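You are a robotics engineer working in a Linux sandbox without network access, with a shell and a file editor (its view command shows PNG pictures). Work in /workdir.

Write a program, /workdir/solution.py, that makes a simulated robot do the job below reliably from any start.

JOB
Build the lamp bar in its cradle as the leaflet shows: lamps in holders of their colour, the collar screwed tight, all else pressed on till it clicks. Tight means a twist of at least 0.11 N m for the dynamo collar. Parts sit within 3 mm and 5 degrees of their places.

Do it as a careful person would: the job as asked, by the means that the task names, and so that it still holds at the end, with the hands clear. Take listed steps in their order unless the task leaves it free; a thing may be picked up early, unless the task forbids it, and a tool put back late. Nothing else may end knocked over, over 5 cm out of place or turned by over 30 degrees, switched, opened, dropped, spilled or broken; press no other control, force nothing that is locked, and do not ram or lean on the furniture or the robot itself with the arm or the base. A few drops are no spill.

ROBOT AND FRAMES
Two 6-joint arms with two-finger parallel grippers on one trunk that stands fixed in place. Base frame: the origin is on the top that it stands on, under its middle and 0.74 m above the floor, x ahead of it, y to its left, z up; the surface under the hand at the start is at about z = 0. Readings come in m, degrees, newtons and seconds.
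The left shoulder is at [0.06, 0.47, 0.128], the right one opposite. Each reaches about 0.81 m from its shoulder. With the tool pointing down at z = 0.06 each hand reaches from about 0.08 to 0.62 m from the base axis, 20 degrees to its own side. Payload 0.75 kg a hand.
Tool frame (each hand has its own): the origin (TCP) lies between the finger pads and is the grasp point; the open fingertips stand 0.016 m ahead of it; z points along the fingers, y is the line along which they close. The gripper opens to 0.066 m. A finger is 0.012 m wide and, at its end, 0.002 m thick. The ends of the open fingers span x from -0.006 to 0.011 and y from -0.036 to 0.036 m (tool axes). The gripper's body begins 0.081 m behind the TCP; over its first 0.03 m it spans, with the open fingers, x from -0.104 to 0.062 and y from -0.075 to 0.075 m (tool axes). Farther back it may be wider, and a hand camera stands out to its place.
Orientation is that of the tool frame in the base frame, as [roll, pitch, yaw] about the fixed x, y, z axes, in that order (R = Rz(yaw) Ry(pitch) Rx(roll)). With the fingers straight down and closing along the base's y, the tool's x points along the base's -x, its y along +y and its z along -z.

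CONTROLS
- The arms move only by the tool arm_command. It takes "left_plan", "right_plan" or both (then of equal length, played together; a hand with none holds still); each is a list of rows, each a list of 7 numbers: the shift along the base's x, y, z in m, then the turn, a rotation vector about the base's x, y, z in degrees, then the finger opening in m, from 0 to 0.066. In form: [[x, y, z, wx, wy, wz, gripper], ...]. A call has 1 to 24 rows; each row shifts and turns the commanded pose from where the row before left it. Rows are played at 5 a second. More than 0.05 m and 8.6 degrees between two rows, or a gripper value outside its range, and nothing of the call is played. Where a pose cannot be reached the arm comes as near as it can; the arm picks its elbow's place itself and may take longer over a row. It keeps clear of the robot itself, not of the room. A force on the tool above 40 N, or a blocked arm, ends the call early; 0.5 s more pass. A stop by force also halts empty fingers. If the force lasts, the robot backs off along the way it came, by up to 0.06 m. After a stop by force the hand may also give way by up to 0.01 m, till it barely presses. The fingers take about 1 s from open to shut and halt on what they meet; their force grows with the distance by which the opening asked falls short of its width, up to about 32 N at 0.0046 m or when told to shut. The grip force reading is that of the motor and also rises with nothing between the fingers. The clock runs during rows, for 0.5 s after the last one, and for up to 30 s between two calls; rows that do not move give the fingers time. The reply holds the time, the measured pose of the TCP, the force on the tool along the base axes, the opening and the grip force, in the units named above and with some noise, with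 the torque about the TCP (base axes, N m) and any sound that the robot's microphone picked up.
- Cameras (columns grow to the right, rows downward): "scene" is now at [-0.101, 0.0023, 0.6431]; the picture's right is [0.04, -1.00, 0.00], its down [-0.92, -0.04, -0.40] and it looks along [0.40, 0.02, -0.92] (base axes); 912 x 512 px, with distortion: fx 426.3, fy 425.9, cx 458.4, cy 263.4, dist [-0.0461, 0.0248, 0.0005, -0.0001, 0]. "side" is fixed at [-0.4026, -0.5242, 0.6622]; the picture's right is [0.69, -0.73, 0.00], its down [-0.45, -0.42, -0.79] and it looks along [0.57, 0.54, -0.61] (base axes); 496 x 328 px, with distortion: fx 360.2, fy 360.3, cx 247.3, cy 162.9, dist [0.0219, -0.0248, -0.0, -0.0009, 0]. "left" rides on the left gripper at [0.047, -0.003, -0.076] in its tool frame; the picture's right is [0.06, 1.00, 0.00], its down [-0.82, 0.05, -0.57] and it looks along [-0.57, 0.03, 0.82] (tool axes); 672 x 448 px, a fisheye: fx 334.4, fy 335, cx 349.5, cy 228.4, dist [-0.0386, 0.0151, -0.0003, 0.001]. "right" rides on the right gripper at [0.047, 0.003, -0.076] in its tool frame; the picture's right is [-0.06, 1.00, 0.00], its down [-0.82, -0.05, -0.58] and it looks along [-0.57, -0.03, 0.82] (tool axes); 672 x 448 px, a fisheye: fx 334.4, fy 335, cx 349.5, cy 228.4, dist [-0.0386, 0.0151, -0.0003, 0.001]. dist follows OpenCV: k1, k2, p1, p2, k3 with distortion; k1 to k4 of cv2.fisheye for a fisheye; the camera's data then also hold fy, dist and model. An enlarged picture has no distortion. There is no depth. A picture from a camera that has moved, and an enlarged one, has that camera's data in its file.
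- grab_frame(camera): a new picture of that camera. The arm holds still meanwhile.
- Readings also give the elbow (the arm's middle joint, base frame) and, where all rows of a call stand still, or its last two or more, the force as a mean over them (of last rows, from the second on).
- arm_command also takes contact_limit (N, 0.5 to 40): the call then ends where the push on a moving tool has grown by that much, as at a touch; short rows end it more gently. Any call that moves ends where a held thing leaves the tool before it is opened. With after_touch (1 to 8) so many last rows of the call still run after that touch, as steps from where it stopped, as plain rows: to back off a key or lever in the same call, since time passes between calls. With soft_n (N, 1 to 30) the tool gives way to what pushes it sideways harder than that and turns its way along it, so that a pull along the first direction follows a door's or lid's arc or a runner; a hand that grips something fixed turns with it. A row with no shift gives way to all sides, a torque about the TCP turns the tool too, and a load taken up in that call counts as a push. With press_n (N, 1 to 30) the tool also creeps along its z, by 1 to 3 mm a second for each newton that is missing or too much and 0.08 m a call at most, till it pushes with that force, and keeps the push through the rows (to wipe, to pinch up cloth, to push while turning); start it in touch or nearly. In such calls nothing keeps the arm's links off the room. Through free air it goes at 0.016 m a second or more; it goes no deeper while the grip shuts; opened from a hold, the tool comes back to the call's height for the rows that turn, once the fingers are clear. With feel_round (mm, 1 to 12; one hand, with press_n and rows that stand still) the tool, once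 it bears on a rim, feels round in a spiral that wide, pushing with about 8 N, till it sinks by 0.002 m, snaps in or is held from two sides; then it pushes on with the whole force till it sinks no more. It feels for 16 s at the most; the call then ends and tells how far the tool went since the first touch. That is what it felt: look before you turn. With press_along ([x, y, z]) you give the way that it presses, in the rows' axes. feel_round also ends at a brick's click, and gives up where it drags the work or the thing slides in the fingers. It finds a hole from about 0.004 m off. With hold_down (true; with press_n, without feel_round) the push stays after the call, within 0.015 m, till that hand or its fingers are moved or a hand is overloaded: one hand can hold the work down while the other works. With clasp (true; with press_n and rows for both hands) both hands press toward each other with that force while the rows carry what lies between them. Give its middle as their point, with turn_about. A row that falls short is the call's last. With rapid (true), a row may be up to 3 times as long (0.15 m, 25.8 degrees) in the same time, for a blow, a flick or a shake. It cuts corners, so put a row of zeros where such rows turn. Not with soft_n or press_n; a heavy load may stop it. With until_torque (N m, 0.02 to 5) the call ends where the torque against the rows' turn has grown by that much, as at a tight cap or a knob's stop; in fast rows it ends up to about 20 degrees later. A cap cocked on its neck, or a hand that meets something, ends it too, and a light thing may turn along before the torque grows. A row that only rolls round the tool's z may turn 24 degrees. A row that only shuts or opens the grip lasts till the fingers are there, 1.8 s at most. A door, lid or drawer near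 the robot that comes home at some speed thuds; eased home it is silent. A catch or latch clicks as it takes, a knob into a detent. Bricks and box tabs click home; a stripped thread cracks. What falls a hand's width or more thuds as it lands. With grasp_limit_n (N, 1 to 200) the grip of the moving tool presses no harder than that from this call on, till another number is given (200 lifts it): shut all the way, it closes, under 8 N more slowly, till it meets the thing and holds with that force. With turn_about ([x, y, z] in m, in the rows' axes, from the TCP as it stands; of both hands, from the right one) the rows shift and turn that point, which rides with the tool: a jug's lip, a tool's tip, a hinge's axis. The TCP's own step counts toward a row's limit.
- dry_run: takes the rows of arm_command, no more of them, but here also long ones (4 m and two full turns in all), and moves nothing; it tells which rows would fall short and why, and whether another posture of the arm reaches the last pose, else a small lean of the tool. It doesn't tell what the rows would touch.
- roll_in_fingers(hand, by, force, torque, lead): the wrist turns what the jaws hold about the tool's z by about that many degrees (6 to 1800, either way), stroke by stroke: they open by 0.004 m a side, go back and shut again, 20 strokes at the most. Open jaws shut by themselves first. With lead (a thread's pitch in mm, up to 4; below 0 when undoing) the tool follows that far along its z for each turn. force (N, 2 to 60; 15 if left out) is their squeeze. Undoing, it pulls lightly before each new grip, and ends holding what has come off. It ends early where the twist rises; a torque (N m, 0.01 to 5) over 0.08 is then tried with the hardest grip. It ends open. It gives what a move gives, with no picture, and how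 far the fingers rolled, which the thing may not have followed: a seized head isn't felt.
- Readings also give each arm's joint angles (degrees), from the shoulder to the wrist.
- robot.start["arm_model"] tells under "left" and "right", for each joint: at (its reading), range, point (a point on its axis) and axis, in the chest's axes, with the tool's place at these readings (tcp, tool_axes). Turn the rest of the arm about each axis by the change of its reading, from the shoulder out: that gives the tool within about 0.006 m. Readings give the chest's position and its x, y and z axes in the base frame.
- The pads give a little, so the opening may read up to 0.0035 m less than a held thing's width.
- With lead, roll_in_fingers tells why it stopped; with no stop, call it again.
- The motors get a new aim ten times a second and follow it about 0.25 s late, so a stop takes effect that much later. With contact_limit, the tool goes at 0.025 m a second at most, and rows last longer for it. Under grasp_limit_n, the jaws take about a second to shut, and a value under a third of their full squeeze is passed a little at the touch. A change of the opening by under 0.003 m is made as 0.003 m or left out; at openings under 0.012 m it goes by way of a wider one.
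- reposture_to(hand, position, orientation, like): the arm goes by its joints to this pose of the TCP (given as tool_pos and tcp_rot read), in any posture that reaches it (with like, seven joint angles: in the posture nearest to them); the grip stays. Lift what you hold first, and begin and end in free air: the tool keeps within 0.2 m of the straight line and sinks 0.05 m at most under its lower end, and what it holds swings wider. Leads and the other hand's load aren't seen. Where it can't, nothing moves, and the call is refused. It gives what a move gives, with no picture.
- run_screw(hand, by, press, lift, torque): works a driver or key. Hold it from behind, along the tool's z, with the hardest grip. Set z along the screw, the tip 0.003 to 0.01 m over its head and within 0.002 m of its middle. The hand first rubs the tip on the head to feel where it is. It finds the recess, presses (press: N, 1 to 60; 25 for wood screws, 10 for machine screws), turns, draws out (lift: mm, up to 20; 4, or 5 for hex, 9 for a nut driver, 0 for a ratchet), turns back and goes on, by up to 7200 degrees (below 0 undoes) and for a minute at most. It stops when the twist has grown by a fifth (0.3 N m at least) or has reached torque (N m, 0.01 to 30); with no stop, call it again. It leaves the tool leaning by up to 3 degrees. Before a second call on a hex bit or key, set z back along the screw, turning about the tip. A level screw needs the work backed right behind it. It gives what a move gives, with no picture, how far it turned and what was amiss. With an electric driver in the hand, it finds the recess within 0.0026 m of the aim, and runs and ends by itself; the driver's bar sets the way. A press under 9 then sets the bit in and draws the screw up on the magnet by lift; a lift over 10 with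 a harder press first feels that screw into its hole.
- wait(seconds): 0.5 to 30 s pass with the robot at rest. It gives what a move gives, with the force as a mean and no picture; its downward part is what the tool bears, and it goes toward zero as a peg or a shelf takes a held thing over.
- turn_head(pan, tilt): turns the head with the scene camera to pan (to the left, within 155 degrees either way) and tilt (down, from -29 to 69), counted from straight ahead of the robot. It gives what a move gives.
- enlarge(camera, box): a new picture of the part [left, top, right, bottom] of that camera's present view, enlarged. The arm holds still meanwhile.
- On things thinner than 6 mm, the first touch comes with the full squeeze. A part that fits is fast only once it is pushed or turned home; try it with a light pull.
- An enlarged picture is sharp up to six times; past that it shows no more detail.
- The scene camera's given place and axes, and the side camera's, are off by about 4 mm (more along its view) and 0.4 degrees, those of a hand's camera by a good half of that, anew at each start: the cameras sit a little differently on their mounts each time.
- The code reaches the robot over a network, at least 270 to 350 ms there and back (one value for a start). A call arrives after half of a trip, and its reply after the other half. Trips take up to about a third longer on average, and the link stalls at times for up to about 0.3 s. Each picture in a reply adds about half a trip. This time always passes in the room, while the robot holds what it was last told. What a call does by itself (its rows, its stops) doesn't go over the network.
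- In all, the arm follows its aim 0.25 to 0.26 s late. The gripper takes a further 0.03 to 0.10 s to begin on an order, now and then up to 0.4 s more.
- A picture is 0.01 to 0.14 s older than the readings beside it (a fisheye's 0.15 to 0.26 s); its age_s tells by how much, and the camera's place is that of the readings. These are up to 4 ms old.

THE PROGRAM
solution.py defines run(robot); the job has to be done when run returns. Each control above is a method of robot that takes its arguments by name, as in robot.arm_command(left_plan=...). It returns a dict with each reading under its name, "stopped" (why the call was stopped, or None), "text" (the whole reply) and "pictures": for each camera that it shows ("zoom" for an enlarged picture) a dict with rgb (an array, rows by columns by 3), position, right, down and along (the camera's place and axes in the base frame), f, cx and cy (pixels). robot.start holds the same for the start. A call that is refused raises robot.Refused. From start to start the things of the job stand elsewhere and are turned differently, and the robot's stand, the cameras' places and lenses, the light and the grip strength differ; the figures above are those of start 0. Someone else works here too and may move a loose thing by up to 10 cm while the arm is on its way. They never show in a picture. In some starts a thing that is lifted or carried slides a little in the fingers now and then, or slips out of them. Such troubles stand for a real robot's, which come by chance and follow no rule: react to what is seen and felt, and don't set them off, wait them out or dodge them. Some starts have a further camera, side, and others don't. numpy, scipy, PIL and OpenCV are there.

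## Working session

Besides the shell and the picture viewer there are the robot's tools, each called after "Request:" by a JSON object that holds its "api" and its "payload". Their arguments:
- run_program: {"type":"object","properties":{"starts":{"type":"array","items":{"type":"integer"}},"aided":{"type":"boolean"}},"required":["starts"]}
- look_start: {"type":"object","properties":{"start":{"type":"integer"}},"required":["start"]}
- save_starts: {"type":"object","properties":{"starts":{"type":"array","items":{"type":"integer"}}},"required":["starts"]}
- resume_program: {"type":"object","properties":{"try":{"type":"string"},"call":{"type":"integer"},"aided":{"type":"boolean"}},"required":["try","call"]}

Start 0 reads:
clock: 0.0
left_tool_pos: [0.3164, 0.1568, 0.2185]
left_tcp_rot: [179.1, -0.7, 179.7]
left_force: [-1.1, -0.3, 0.9]
left_wrist_torque: [-0.03, -0.01, -0.02]
left_gripper_width: 0.0659
left_grip_force: 0.0
left_joint angles: [50.7, 9.7, 0.0, 79.4, 0.0, 92.1, 50.3]
left_elbow: [0.1289, 0.385, 0.414]
right_tool_pos: [0.3368, -0.0981, 0.2175]
right_tcp_rot: [-179.2, -0.7, -179.5]
right_force: [0.3, 0.7, 0.9]
right_wrist_torque: [0.02, -0.01, -0.02]
right_gripper_width: 0.0659
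right_grip_force: 0.1
right_joint angles: [53.3, 22.4, 0.0, 61.0, 0.1, 97.7, 52.7]
right_elbow: [0.1609, -0.3341, 0.3829]
chest position: [0.0001, -0.0001, 0.1279]
chest axes: [[1.0, 0.0004, 0.0], [-0.0004, 1.0, 0.0], [0.0, 0.0, 1.0]]
head pan, tilt: [2.3, 66.7]
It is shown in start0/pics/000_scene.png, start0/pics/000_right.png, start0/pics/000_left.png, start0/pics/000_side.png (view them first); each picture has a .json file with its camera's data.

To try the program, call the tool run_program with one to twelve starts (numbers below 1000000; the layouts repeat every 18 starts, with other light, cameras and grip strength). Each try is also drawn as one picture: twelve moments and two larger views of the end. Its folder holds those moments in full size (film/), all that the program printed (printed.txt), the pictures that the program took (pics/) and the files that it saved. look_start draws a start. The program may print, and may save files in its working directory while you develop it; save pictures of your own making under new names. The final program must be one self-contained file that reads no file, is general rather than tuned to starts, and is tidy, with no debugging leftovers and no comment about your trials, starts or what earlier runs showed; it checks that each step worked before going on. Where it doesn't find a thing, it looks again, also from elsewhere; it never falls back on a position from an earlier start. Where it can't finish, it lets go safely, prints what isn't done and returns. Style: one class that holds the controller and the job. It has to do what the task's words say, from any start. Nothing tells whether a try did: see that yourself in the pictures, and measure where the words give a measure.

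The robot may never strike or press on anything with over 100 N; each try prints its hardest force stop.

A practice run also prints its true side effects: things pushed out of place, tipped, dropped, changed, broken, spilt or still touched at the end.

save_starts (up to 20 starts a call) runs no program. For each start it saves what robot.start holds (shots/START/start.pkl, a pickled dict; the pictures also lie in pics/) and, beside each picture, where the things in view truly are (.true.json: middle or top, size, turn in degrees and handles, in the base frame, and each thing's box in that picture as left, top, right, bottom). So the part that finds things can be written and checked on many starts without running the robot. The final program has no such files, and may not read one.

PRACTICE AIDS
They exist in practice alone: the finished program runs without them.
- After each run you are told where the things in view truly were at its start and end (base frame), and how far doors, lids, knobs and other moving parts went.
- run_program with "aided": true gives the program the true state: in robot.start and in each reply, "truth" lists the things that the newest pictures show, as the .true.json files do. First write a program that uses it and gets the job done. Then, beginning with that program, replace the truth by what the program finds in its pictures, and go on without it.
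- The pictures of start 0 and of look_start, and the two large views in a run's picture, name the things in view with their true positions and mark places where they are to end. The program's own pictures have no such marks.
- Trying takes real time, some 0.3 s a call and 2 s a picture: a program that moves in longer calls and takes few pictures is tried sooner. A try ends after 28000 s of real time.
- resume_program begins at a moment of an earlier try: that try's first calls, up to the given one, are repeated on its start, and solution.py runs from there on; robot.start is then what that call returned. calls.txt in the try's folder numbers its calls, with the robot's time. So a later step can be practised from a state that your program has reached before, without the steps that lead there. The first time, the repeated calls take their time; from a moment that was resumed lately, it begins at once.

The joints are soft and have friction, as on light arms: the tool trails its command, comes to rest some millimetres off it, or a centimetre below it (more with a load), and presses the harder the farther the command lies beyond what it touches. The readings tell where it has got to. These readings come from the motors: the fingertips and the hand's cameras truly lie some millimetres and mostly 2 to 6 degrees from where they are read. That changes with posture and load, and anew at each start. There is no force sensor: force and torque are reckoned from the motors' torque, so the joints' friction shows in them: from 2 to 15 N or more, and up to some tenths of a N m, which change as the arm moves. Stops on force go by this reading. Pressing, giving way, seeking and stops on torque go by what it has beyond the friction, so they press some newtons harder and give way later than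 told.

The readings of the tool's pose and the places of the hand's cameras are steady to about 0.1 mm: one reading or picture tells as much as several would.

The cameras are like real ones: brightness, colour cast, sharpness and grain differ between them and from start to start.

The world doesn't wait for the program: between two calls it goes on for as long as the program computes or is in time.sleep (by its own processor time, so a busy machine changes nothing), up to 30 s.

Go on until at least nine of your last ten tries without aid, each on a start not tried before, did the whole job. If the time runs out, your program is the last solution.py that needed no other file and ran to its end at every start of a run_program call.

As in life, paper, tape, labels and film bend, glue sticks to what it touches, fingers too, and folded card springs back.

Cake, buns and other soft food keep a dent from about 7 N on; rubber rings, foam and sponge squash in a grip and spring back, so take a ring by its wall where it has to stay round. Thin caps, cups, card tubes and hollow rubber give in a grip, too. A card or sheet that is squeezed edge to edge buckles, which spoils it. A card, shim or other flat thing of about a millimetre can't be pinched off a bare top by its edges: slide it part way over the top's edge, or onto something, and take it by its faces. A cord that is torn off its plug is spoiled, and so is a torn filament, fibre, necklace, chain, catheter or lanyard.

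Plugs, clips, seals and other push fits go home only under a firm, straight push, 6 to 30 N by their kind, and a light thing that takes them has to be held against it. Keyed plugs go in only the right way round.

```bash
cd /workdir; ls -laR . | head -60; cat start0/pics/*.json; nproc; free -g; python3 -V; pip list 2>/dev/null
```

```text
.:
total 16
drwxr-xr-x  4 agent agent 4096 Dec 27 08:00 .
drwxr-xr-x 22 root  root  4096 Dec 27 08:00 ..
drwxr-xr-x  2 agent agent 4096 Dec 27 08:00 pics
drwxr-xr-x  3 agent agent 4096 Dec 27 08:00 start0

./pics:
total 8
drwxr-xr-x 2 agent agent 4096 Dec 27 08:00 .
drwxr-xr-x 4 agent agent 4096 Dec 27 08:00 ..

./start0:
total 12
drwxr-xr-x 3 agent agent 4096 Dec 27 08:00 .
drwxr-xr-x 4 agent agent 4096 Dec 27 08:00 ..
drwxr-xr-x 2 agent agent 4096 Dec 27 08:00 pics

./start0/pics:
total 1728
drwxr-xr-x 2 agent agent   4096 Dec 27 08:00 .
drwxr-xr-x 3 agent agent   4096 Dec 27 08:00 ..
-rw-r--r-- 1 agent agent    271 Jan  1  1970 000_left.json
-rw-r--r-- 1 agent agent 398115 Jan  1  1970 000_left.png
-rw-r--r-- 1 agent agent    276 Jan  1  1970 000_right.json
-rw-r--r-- 1 agent agent 401959 Jan  1  1970 000_right.png
-rw-r--r-- 1 agent agent    277 Jan  1  1970 000_scene.json
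-rw-r--r-- 1 agent agent 677655 Jan  1  1970 000_scene.png
-rw-r--r-- 1 agent agent    276 Jan  1  1970 000_side.json
-rw-r--r-- 1 agent agent 256250 Jan  1  1970 000_side.png
{"position": [0.2706, 0.1529, 0.2952], "right": [-0.0545, 0.9983, 0.016], "down": [0.8236, 0.0359, 0.566], "along": [0.5646, 0.044, -0.8242], "f": 334.4, "cx": 349.5, "cy": 228.4, "fy": 335.0, "dist": [-0.0386, 0.0151, -0.0003, 0.001], "model": "fisheye", "age_s": 0.196}{"position": [0.2904, -0.0953, 0.2938], "right": [0.0511, 0.9985, -0.0161], "down": [0.8232, -0.033, 0.5669], "along": [0.5655, -0.0422, -0.8236], "f": 334.4, "cx": 349.5, "cy": 228.4, "fy": 335.0, "dist": [-0.0386, 0.0151, -0.0003, 0.001], "model": "fisheye", "age_s": 0.204}{"position": [-0.101, 0.0023, 0.6431], "right": [0.0398, -0.9992, 0.0], "down": [-0.9176, -0.0365, -0.3959], "along": [0.3956, 0.0157, -0.9183], "f": 426.3, "cx": 458.4, "cy": 263.4, "fy": 425.9, "dist": [-0.0461, 0.0248, 0.0005, -0.0001, 0], "model": "radial", "age_s": 0.023}{"position": [-0.4026, -0.5242, 0.6622], "right": [0.6871, -0.7265, 0.0], "down": [-0.4452, -0.4211, -0.7902], "along": [0.5741, 0.543, -0.6128], "f": 360.2, "cx": 247.3, "cy": 162.9, "fy": 360.3, "dist": [0.0219, -0.0248, -0.0, -0.0009, 0], "model": "radial", "age_s": 0.018}2
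               total        used        free      shared  buff/cache   available
Mem:               3           0           3           0           0           3
Swap:              0           0           0
Python 3.13.15
```

View /workdir/start0/pics/000_scene.png

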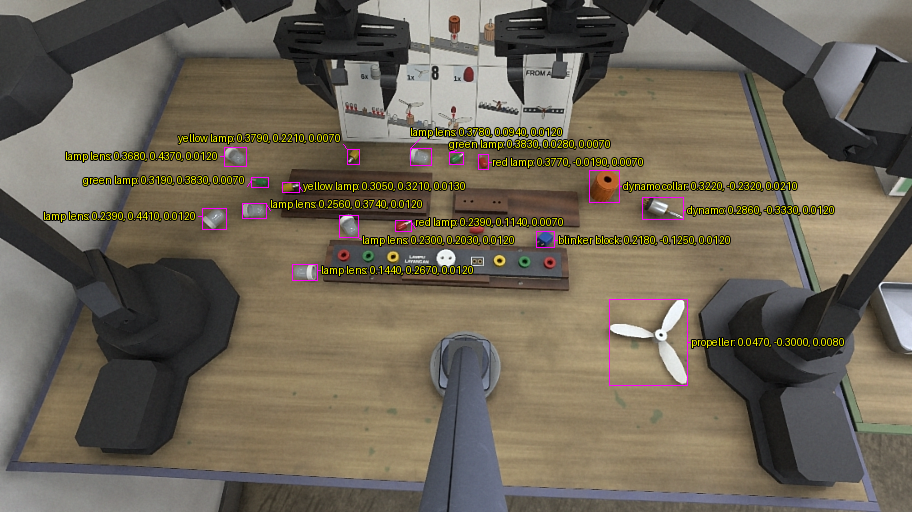

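View /workdir/start0/pics/000_right.png

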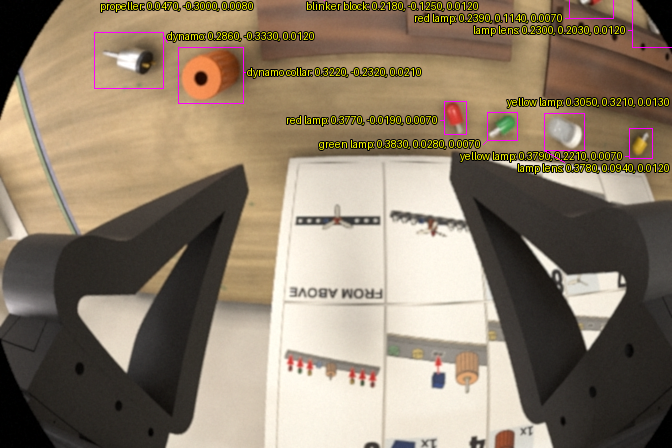

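View /workdir/start0/pics/000_left.png

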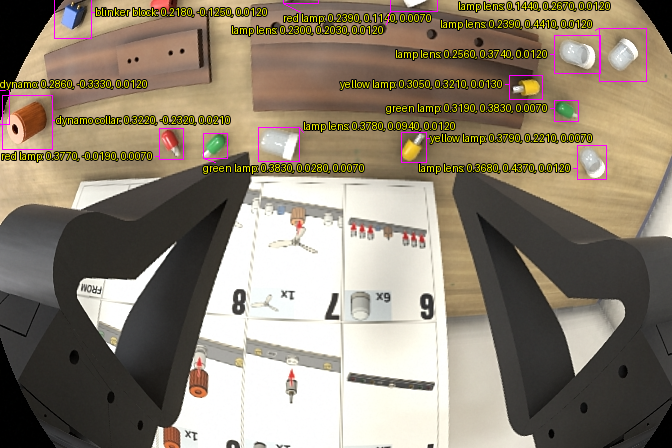

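View /workdir/start0/pics/000_side.png

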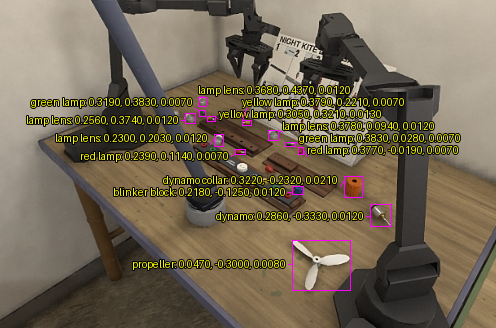

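Request:
{"api": "save_starts", "payload": {"starts": [0,1,2,3,4,5,6,7,8,9,10,11,12,13,14,15,16,17]}}

```text
shots/0: start.pkl, pics/000_scene.true.json, pics/000_right.true.json, pics/000_left.true.json, pics/000_side.true.json
shots/1: start.pkl, pics/000_scene.true.json, pics/000_right.true.json, pics/000_left.true.json, pics/000_side.true.json
shots/2: start.pkl, pics/000_scene.true.json, pics/000_right.true.json, pics/000_left.true.json, pics/000_side.true.json
shots/3: start.pkl, pics/000_scene.true.json, pics/000_right.true.json, pics/000_left.true.json, pics/000_side.true.json
shots/4: start.pkl, pics/000_scene.true.json, pics/000_right.true.json, pics/000_left.true.json, pics/000_side.true.json
shots/5: start.pkl, pics/000_scene.true.json, pics/000_right.true.json, pics/000_left.true.json, pics/000_side.true.json
shots/6: start.pkl, pics/000_scene.true.json, pics/000_right.true.json, pics/000_left.true.json, pics/000_side.true.json
shots/7: start.pkl, pics/000_scene.true.json, pics/000_right.true.json, pics/000_left.true.json, pics/000_side.true.json
shots/8: start.pkl, pics/000_scene.true.json, pics/000_right.true.json, pics/000_left.true.json, pics/000_side.true.json
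shots/9: start.pkl, pics/000_scene.true.json, pics/000_right.true.json, pics/000_left.true.json, pics/000_side.true.json
shots/10: start.pkl, pics/000_scene.true.json, pics/000_right.true.json, pics/000_left.true.json, pics/000_side.true.json
shots/11: start.pkl, pics/000_scene.true.json, pics/000_right.true.json, pics/000_left.true.json, pics/000_side.true.json
shots/12: start.pkl, pics/000_scene.true.json, pics/000_right.true.json, pics/000_left.true.json, pics/000_side.true.json
shots/13: start.pkl, pics/000_scene.true.json, pics/000_right.true.json, pics/000_left.true.json, pics/000_side.true.json
shots/14: start.pkl, pics/000_scene.true.json, pics/000_right.true.json, pics/000_left.true.json, pics/000_side.true.json
shots/15: start.pkl, pics/000_scene.true.json, pics/000_right.true.json, pics/000_left.true.json, pics/000_side.true.json
shots/16: start.pkl, pics/000_scene.true.json, pics/000_right.true.json, pics/000_left.true.json, pics/000_side.true.json
shots/17: start.pkl, pics/000_scene.true.json, pics/000_right.true.json, pics/000_left.true.json, pics/000_side.true.json
```

```bash
cd /workdir; ls -R shots | head -40; cat shots/0/pics/*scene.true.json; python3 -c "
import numpy, scipy, cv2, PIL
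print(numpy.__version__, scipy.__version__, cv2.__version__, PIL.__version__)
import pickle
d=pickle.load(open('shots/0/start.pkl','rb'))
for k,v in d.items():
    if k!='pictures': print(k, v)
"
```

```text
shots:
0
1
10
11
12
13
14
15
16
17
2
3
4
5
6
7
8
9

shots/0:
pics
start.pkl

shots/0/pics:
000_left.json
000_left.png
000_left.true.json
000_right.json
000_right.png
000_right.true.json
000_scene.json
000_scene.png
000_scene.true.json
000_side.json
000_side.png
000_side.true.json

shots/1:
pics
{"time_s": 0.0, "things": [{"name": "dynamo", "centre": [0.286, -0.333, 0.012], "size": [0.024, 0.024, 0.071], "yaw": -116.0, "tilt": 90, "foot_top_z": [0.0, 0.024], "box": [642, 197, 683, 219]}, {"name": "dynamo collar", "centre": [0.322, -0.232, 0.021], "size": [0.038, 0.038, 0.043], "yaw": 105.0, "tilt": 0, "foot_top_z": [0.0, 0.043], "box": [589, 170, 619, 202]}, {"name": "blinker block", "centre": [0.218, -0.125, 0.012], "size": [0.018, 0.014, 0.027], "yaw": 50.0, "tilt": 103, "foot_top_z": [0.0, 0.023], "box": [536, 231, 554, 247]}, {"name": "red lamp", "centre": [0.377, -0.019, 0.007], "size": [0.014, 0.014, 0.03], "yaw": -158.0, "tilt": 90, "foot_top_z": [0.0, 0.014], "box": [478, 154, 488, 169]}, {"name": "green lamp", "centre": [0.383, 0.028, 0.007], "size": [0.014, 0.014, 0.03], "yaw": -51.0, "tilt": 90, "foot_top_z": [0.0, 0.014], "box": [449, 152, 463, 164]}, {"name": "yellow lamp", "centre": [0.305, 0.321, 0.013], "size": [0.014, 0.014, 0.03], "yaw": 18.0, "tilt": 90, "foot_top_z": [0.006, 0.021], "box": [282, 182, 299, 192]}, {"name": "yellow lamp", "centre": [0.379, 0.221, 0.007], "size": [0.014, 0.014, 0.03], "yaw": 155.0, "tilt": 90, "foot_top_z": [0.0, 0.014], "box": [347, 149, 359, 164]}, {"name": "green lamp", "centre": [0.319, 0.383, 0.007], "size": [0.014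, 0.014, 0.03], "yaw": -101.0, "tilt": 90, "foot_top_z": [0.0, 0.014], "box": [251, 177, 268, 187]}, {"name": "red lamp", "centre": [0.239, 0.114, 0.007], "size": [0.014, 0.014, 0.03], "yaw": -145.0, "tilt": 90, "foot_top_z": [-0.002, 0.016], "box": [395, 220, 411, 231]}, {"name": "lamp lens", "centre": [0.378, 0.094, 0.012], "size": [0.024, 0.024, 0.034], "yaw": -107.0, "tilt": 90, "foot_top_z": [0.0, 0.024], "box": [410, 148, 431, 165]}, {"name": "lamp lens", "centre": [0.144, 0.267, 0.012], "size": [0.024, 0.024, 0.034], "yaw": 90.0, "tilt": 90, "foot_top_z": [0.0, 0.024], "box": [292, 264, 317, 280]}, {"name": "lamp lens", "centre": [0.239, 0.441, 0.012], "size": [0.024, 0.024, 0.034], "yaw": -38.0, "tilt": 90, "foot_top_z": [0.0, 0.024], "box": [202, 208, 226, 229]}, {"name": "lamp lens", "centre": [0.256, 0.374, 0.012], "size": [0.024, 0.024, 0.034], "yaw": -89.0, "tilt": 90, "foot_top_z": [0.0, 0.024], "box": [242, 203, 266, 218]}, {"name": "lamp lens", "centre": [0.368, 0.437, 0.012], "size": [0.024, 0.024, 0.034], "yaw": -124.0, "tilt": 90, "foot_top_z": [0.0, 0.024], "box": [224, 147, 246, 166]}, {"name": "lamp lens", "centre": [0.23, 0.203, 0.012], "size": [0.024, 0.024, 0.034], "yaw": 125.0, "tilt": 90, "foot_top_z": [0.0, 0.024], "box": [339, 215, 358, 237]}, {"name": "propeller", "centre": [0.047, -0.3, 0.008], "size": [0.133, 0.119, 0.016], "yaw": -71.0, "tilt": 0, "foot_top_z": [0.0, 0.016], "box": [609, 299, 687, 385]}]}2.3.5 1.16.1 4.12.0 12.3.0
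stopped None
text clock: 0.0
left_tool_pos: [0.3164, 0.1568, 0.2185]
left_tcp_rot: [179.1, -0.7, 179.7]
left_force: [-1.1, -0.3, 0.9]
left_wrist_torque: [-0.03, -0.01, -0.02]
left_gripper_width: 0.0659
left_grip_force: 0.0
left_joint angles: [50.7, 9.7, 0.0, 79.4, 0.0, 92.1, 50.3]
left_elbow: [0.1289, 0.385, 0.414]
right_tool_pos: [0.3368, -0.0981, 0.2175]
right_tcp_rot: [-179.2, -0.7, -179.5]
right_force: [0.3, 0.7, 0.9]
right_wrist_torque: [0.02, -0.01, -0.02]
right_gripper_width: 0.0659
right_grip_force: 0.1
right_joint angles: [53.3, 22.4, 0.0, 61.0, 0.1, 97.7, 52.7]
right_elbow: [0.1609, -0.3341, 0.3829]
chest position: [0.0001, -0.0001, 0.1279]
chest axes: [[1.0, 0.0004, 0.0], [-0.0004, 1.0, 0.0], [0.0, 0.0, 1.0]]
head pan, tilt: [2.3, 66.7]
clock 0.0
left_tool_pos [0.3164, 0.1568, 0.2185]
left_tcp_rot [179.1, -0.7, 179.7]
left_force [-1.1, -0.3, 0.9]
left_wrist_torque [-0.03, -0.01, -0.02]
left_gripper_width 0.0659
left_grip_force 0.0
left_joint angles [50.7, 9.7, 0.0, 79.4, 0.0, 92.1, 50.3]
left_elbow [0.1289, 0.385, 0.414]
right_tool_pos [0.3368, -0.0981, 0.2175]
right_tcp_rot [-179.2, -0.7, -179.5]
right_force [0.3, 0.7, 0.9]
right_wrist_torque [0.02, -0.01, -0.02]
right_gripper_width 0.0659
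right_grip_force 0.1
right_joint angles [53.3, 22.4, 0.0, 61.0, 0.1, 97.7, 52.7]
right_elbow [0.1609, -0.3341, 0.3829]
chest position [0.0001, -0.0001, 0.1279]
chest axes [[1.0, 0.0004, 0.0], [-0.0004, 1.0, 0.0], [0.0, 0.0, 1.0]]
head pan, tilt [2.3, 66.7]
arm_model {'left': {'at': [50.67, 9.73, 0.0, 79.42, 0.02, 92.06, 50.34], 'range': [[-175.0, 175.0], [-104.0, 70.0], [0.0, 0.0], [2.0, 178.0], [-175.0, 175.0], [-105.0, 126.0], [-175.0, 175.0]], 'point': [[0.06, 0.47, -0.048], [0.06, 0.47, 0.0], [0.06, 0.47, 0.0], [0.1293, 0.3854, 0.2857], [0.2561, 0.2307, 0.2886], [0.3194, 0.1533, 0.2901], [0.318, 0.155, 0.1854]], 'axis': [[0.0, 0.0, -1.0], [0.7735, 0.6337, 0.0], [0.0, 0.0, 0.0], [0.7735, 0.6337, 0.0], [-0.6337, 0.7735, -0.0148], [0.7735, 0.6337, -0.0004], [0.0138, -0.0161, 0.9998]], 'slides': [False, False, False, False, False, False, False], 'tcp': [0.3168, 0.1566, 0.0904], 'tool_axes': [[-0.9999, 0.0049, 0.013], [0.0052, 0.9999, 0.0161], [-0.013, 0.0161, -0.9998]]}, 'right': {'at': [53.29, 22.4, 0.0, 60.98, 0.09, 97.72, 52.74], 'range': [[-175.0, 175.0], [-104.0, 70.0], [0.0, 0.0], [2.0, 178.0], [-175.0, 175.0], [-105.0, 126.0], [-175.0, 175.0]], 'point': [[0.06, -0.47, -0.048], [0.06, -0.47, 0.0], [0.06, -0.47, 0.0], [0.1612, -0.3342, 0.2547], [0.28, -0.1749, 0.2778], [0.3394, -0.0953, 0.2893], [0.338, -0.0968, 0.1846]], 'axis': [[0.0, 0.0, 1.0], [-0.8017, 0.5977, 0.0], [0.0, 0.0, 0.0], [-0.8017, 0.5977, 0.0], [0.5937, 0.7964, 0.1153], [-0.8018, 0.5976, 0.0015], [-0.0127, -0.0145, -0.9998]], 'slides': [False, False, False, False, False, False, False], 'tcp': [0.3369, -0.0982, 0.0896], 'tool_axes': [[-0.9999, -0.0089, 0.012], [-0.0091, 0.9999, -0.0144], [-0.0119, -0.0145, -0.9998]]}}
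```

```bash
cd /workdir; python3 -c "
import cv2, numpy as np
ims=[cv2.imread(f'shots/{i}/pics/000_scene.png') for i in range(18)]
print([im.shape for im in ims])
for k in range(3):
    rows=[np.hstack([ims[k*6+r*2+c] for c in range(2)]) for r in range(3)]
    cv2.imwrite(f'/tmp/m{k}.png',np.vstack(rows))
"

```

```text
[(512, 912, 3), (512, 912, 3), (512, 912, 3), (512, 912, 3), (512, 912, 3), (512, 912, 3), (512, 912, 3), (512, 912, 3), (512, 912, 3), (512, 912, 3), (512, 912, 3), (512, 912, 3), (512, 912, 3), (512, 912, 3), (512, 912, 3), (512, 912, 3), (512, 912, 3), (512, 912, 3)]
```

View /tmp/m0.png

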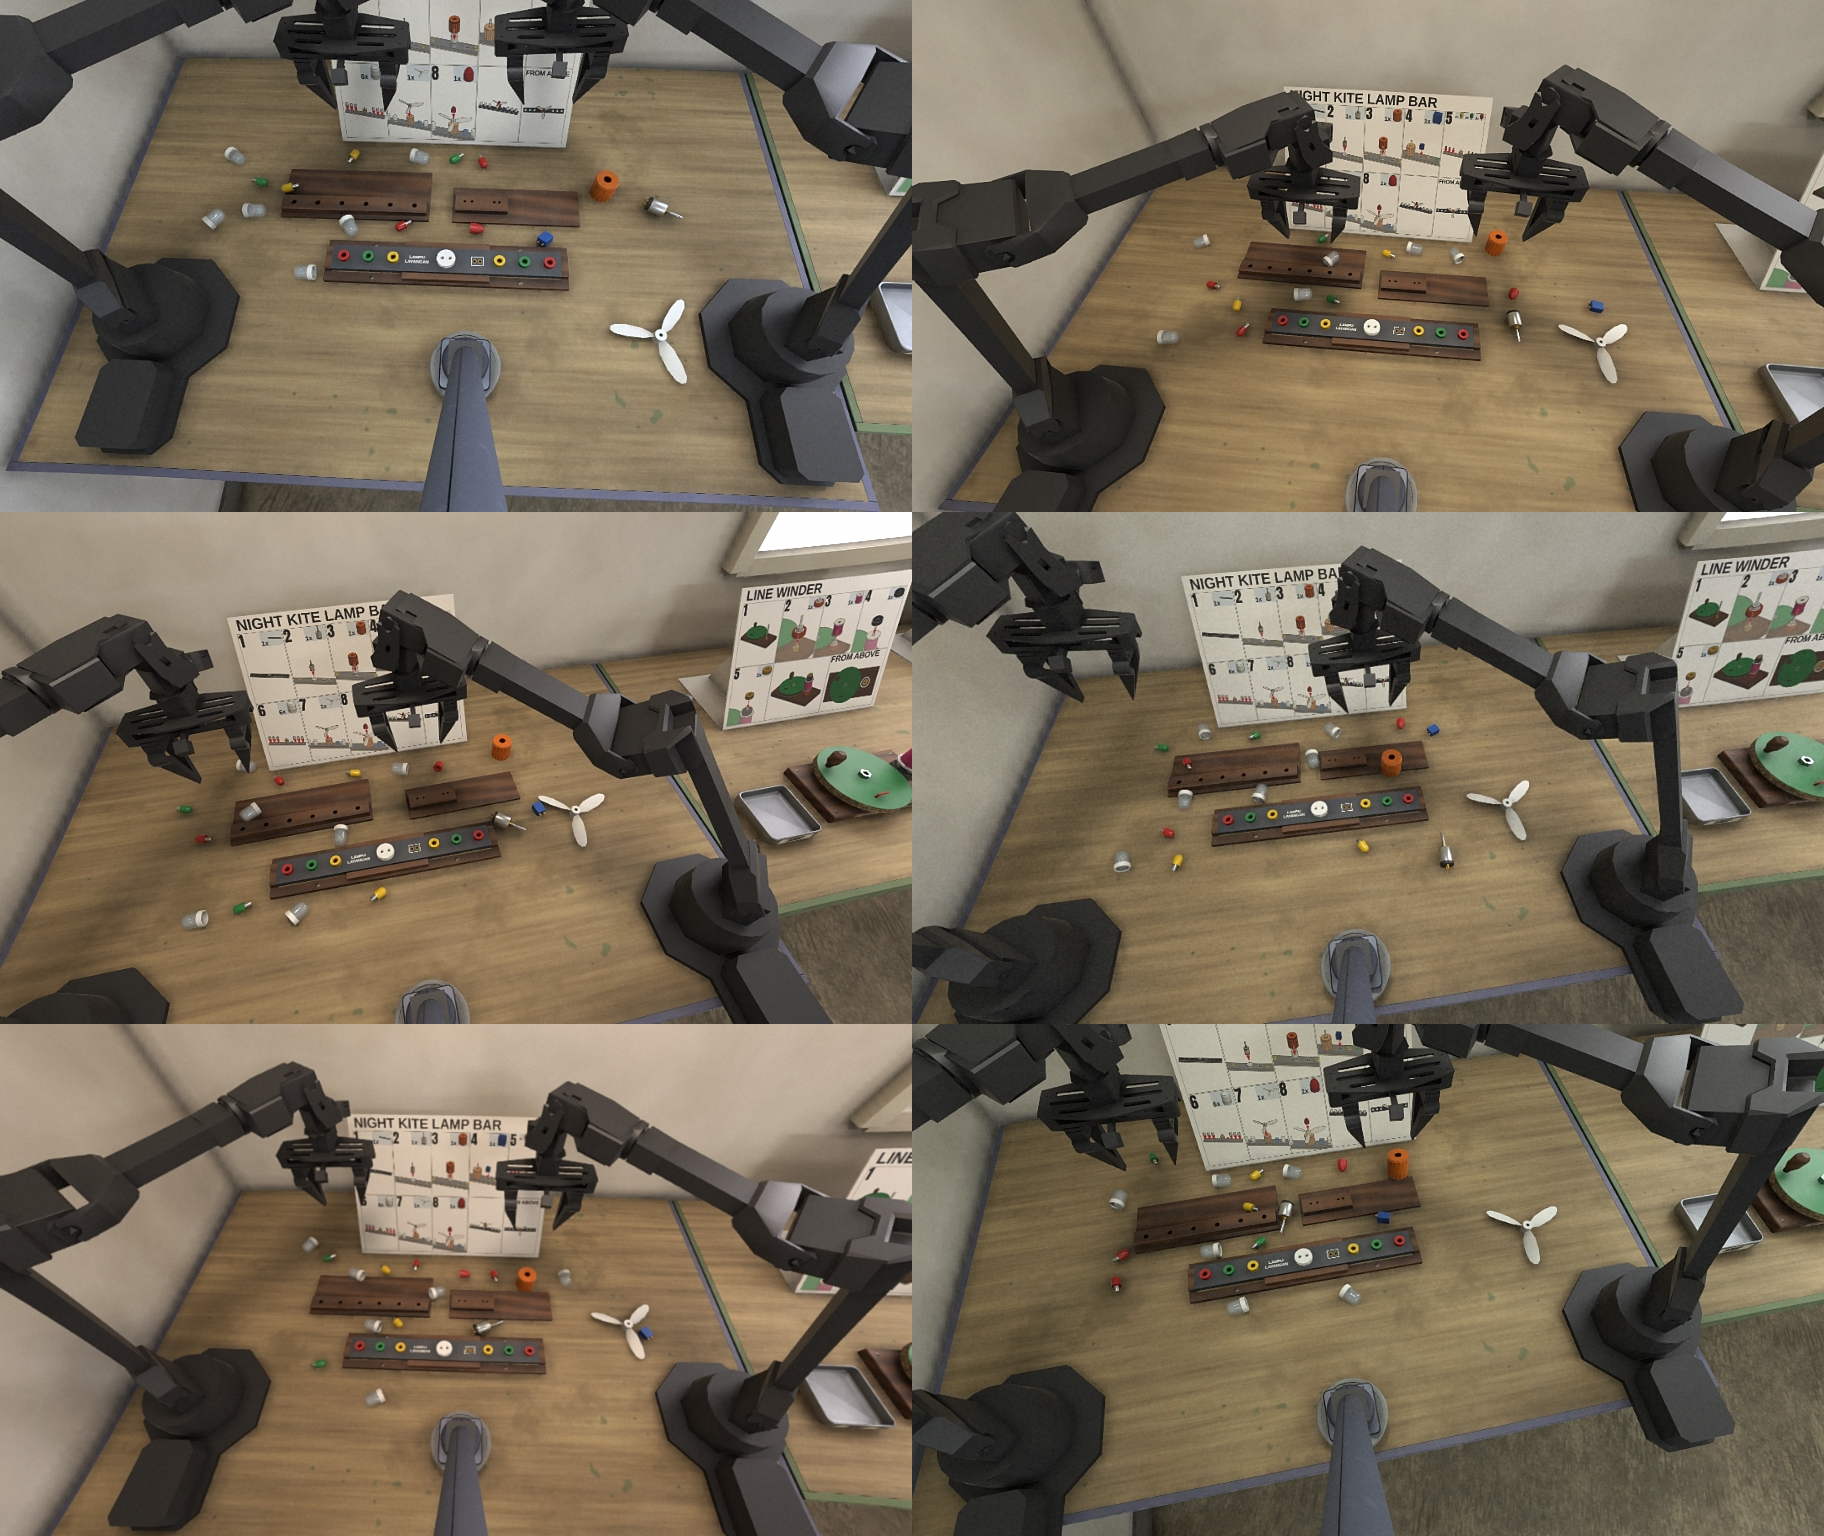

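View /tmp/m1.png

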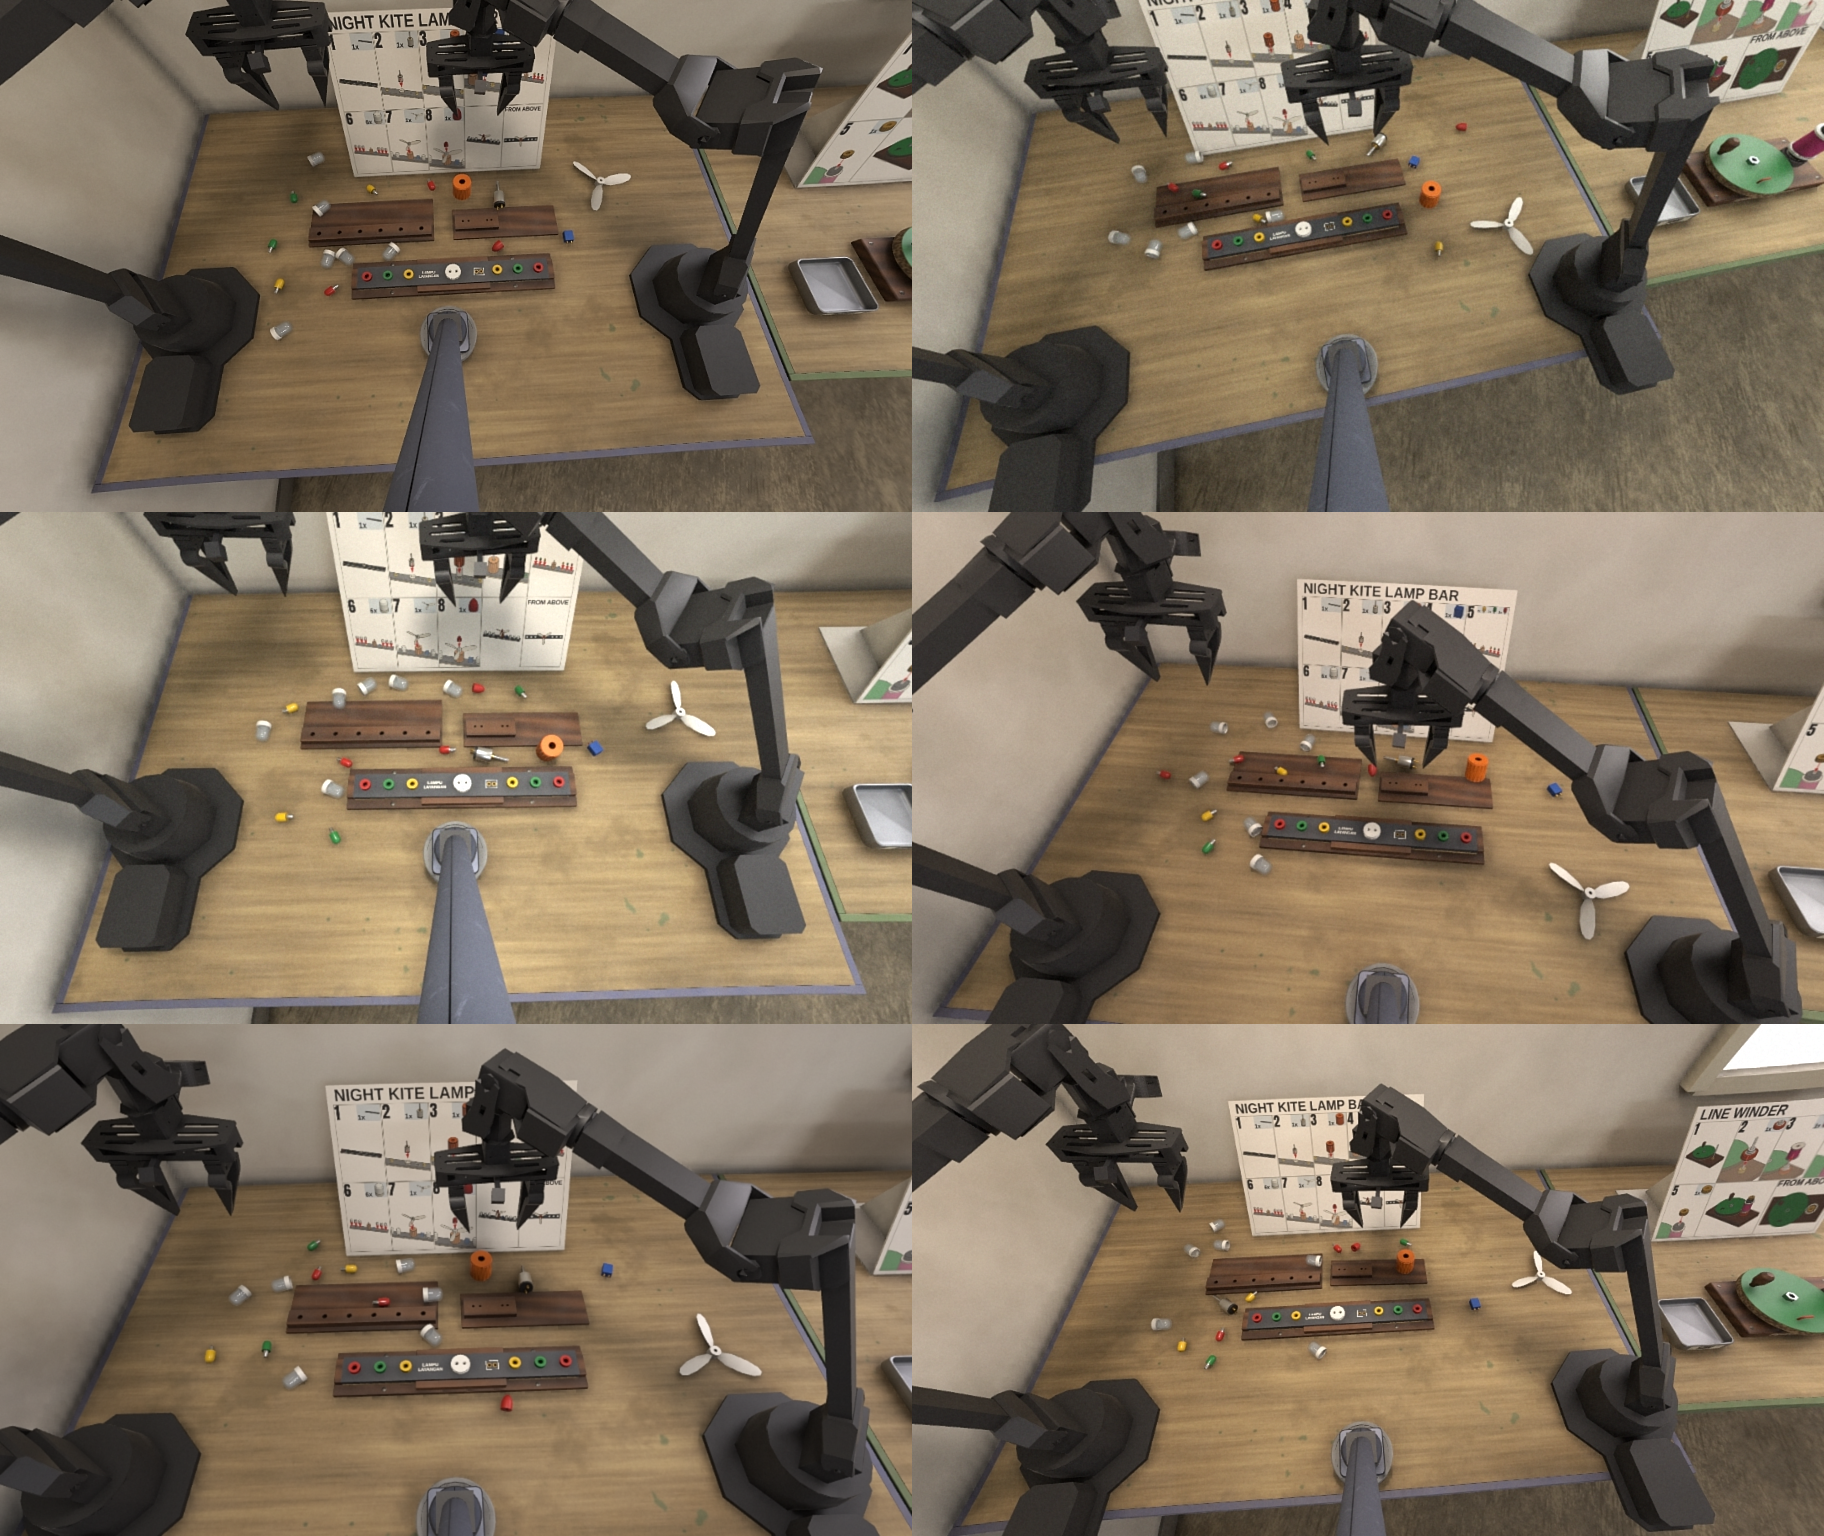

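View /tmp/m2.png

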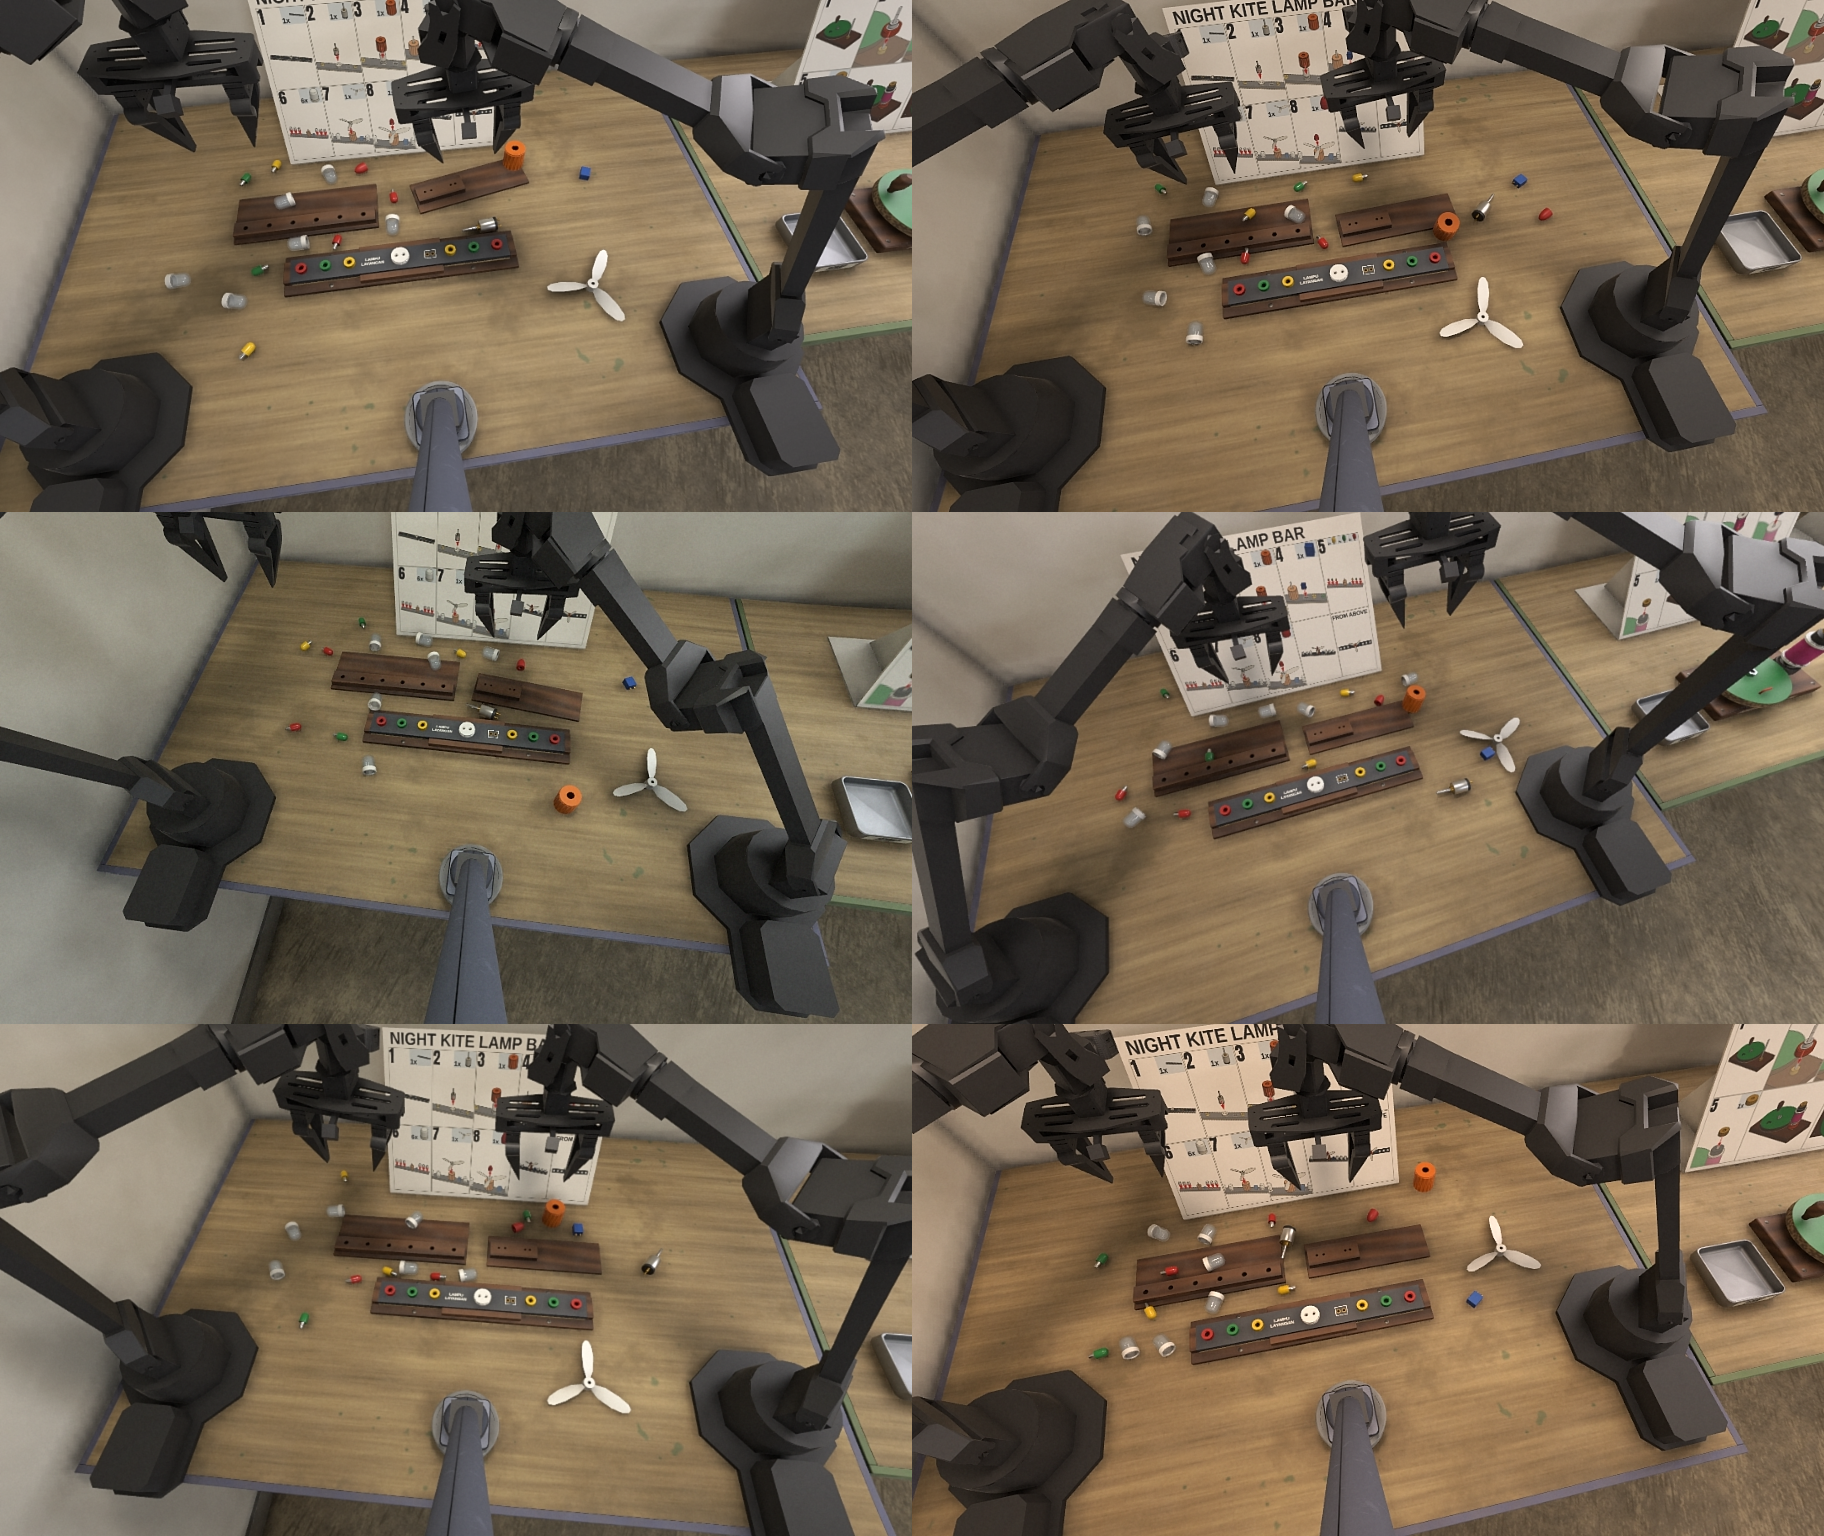

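```bash
cd /workdir; cat > solution.py <<'EOF'
import numpy as np, cv2, json
def run(robot):
    print(robot.start.get('truth'))
    print([k for k in dir(robot) if not k.startswith('_')])
    r = robot.arm_command(left_plan=[[-0.01,0.04,0.0,0,0,0,0.066]]*6, right_plan=[[-0.01,-0.04,0.0,0,0,0,0.066]]*6)
    print(r['text']); print(r.keys()); print(r['pictures'].keys())
    r = robot.turn_head(pan=0, tilt=45)
    print(r['text']); print(r['pictures'].keys())
    r = robot.grab_frame(camera='scene')
    print(r['text'])
    p = r['pictures']['scene']
    print({k:v for k,v in p.items() if k!='rgb'})
    for box in ([330,60,590,260],[330,90,460,180],[460,90,590,180],[330,170,460,260],[460,170,590,260]):
        r = robot.enlarge(camera='scene', box=box)
        print(r['text'])
        p = r['pictures']['zoom']
        print(p['rgb'].shape, {k:v for k,v in p.items() if k!='rgb'})
    print(r.get('truth'))
EOF
```

```text
(no output)
```

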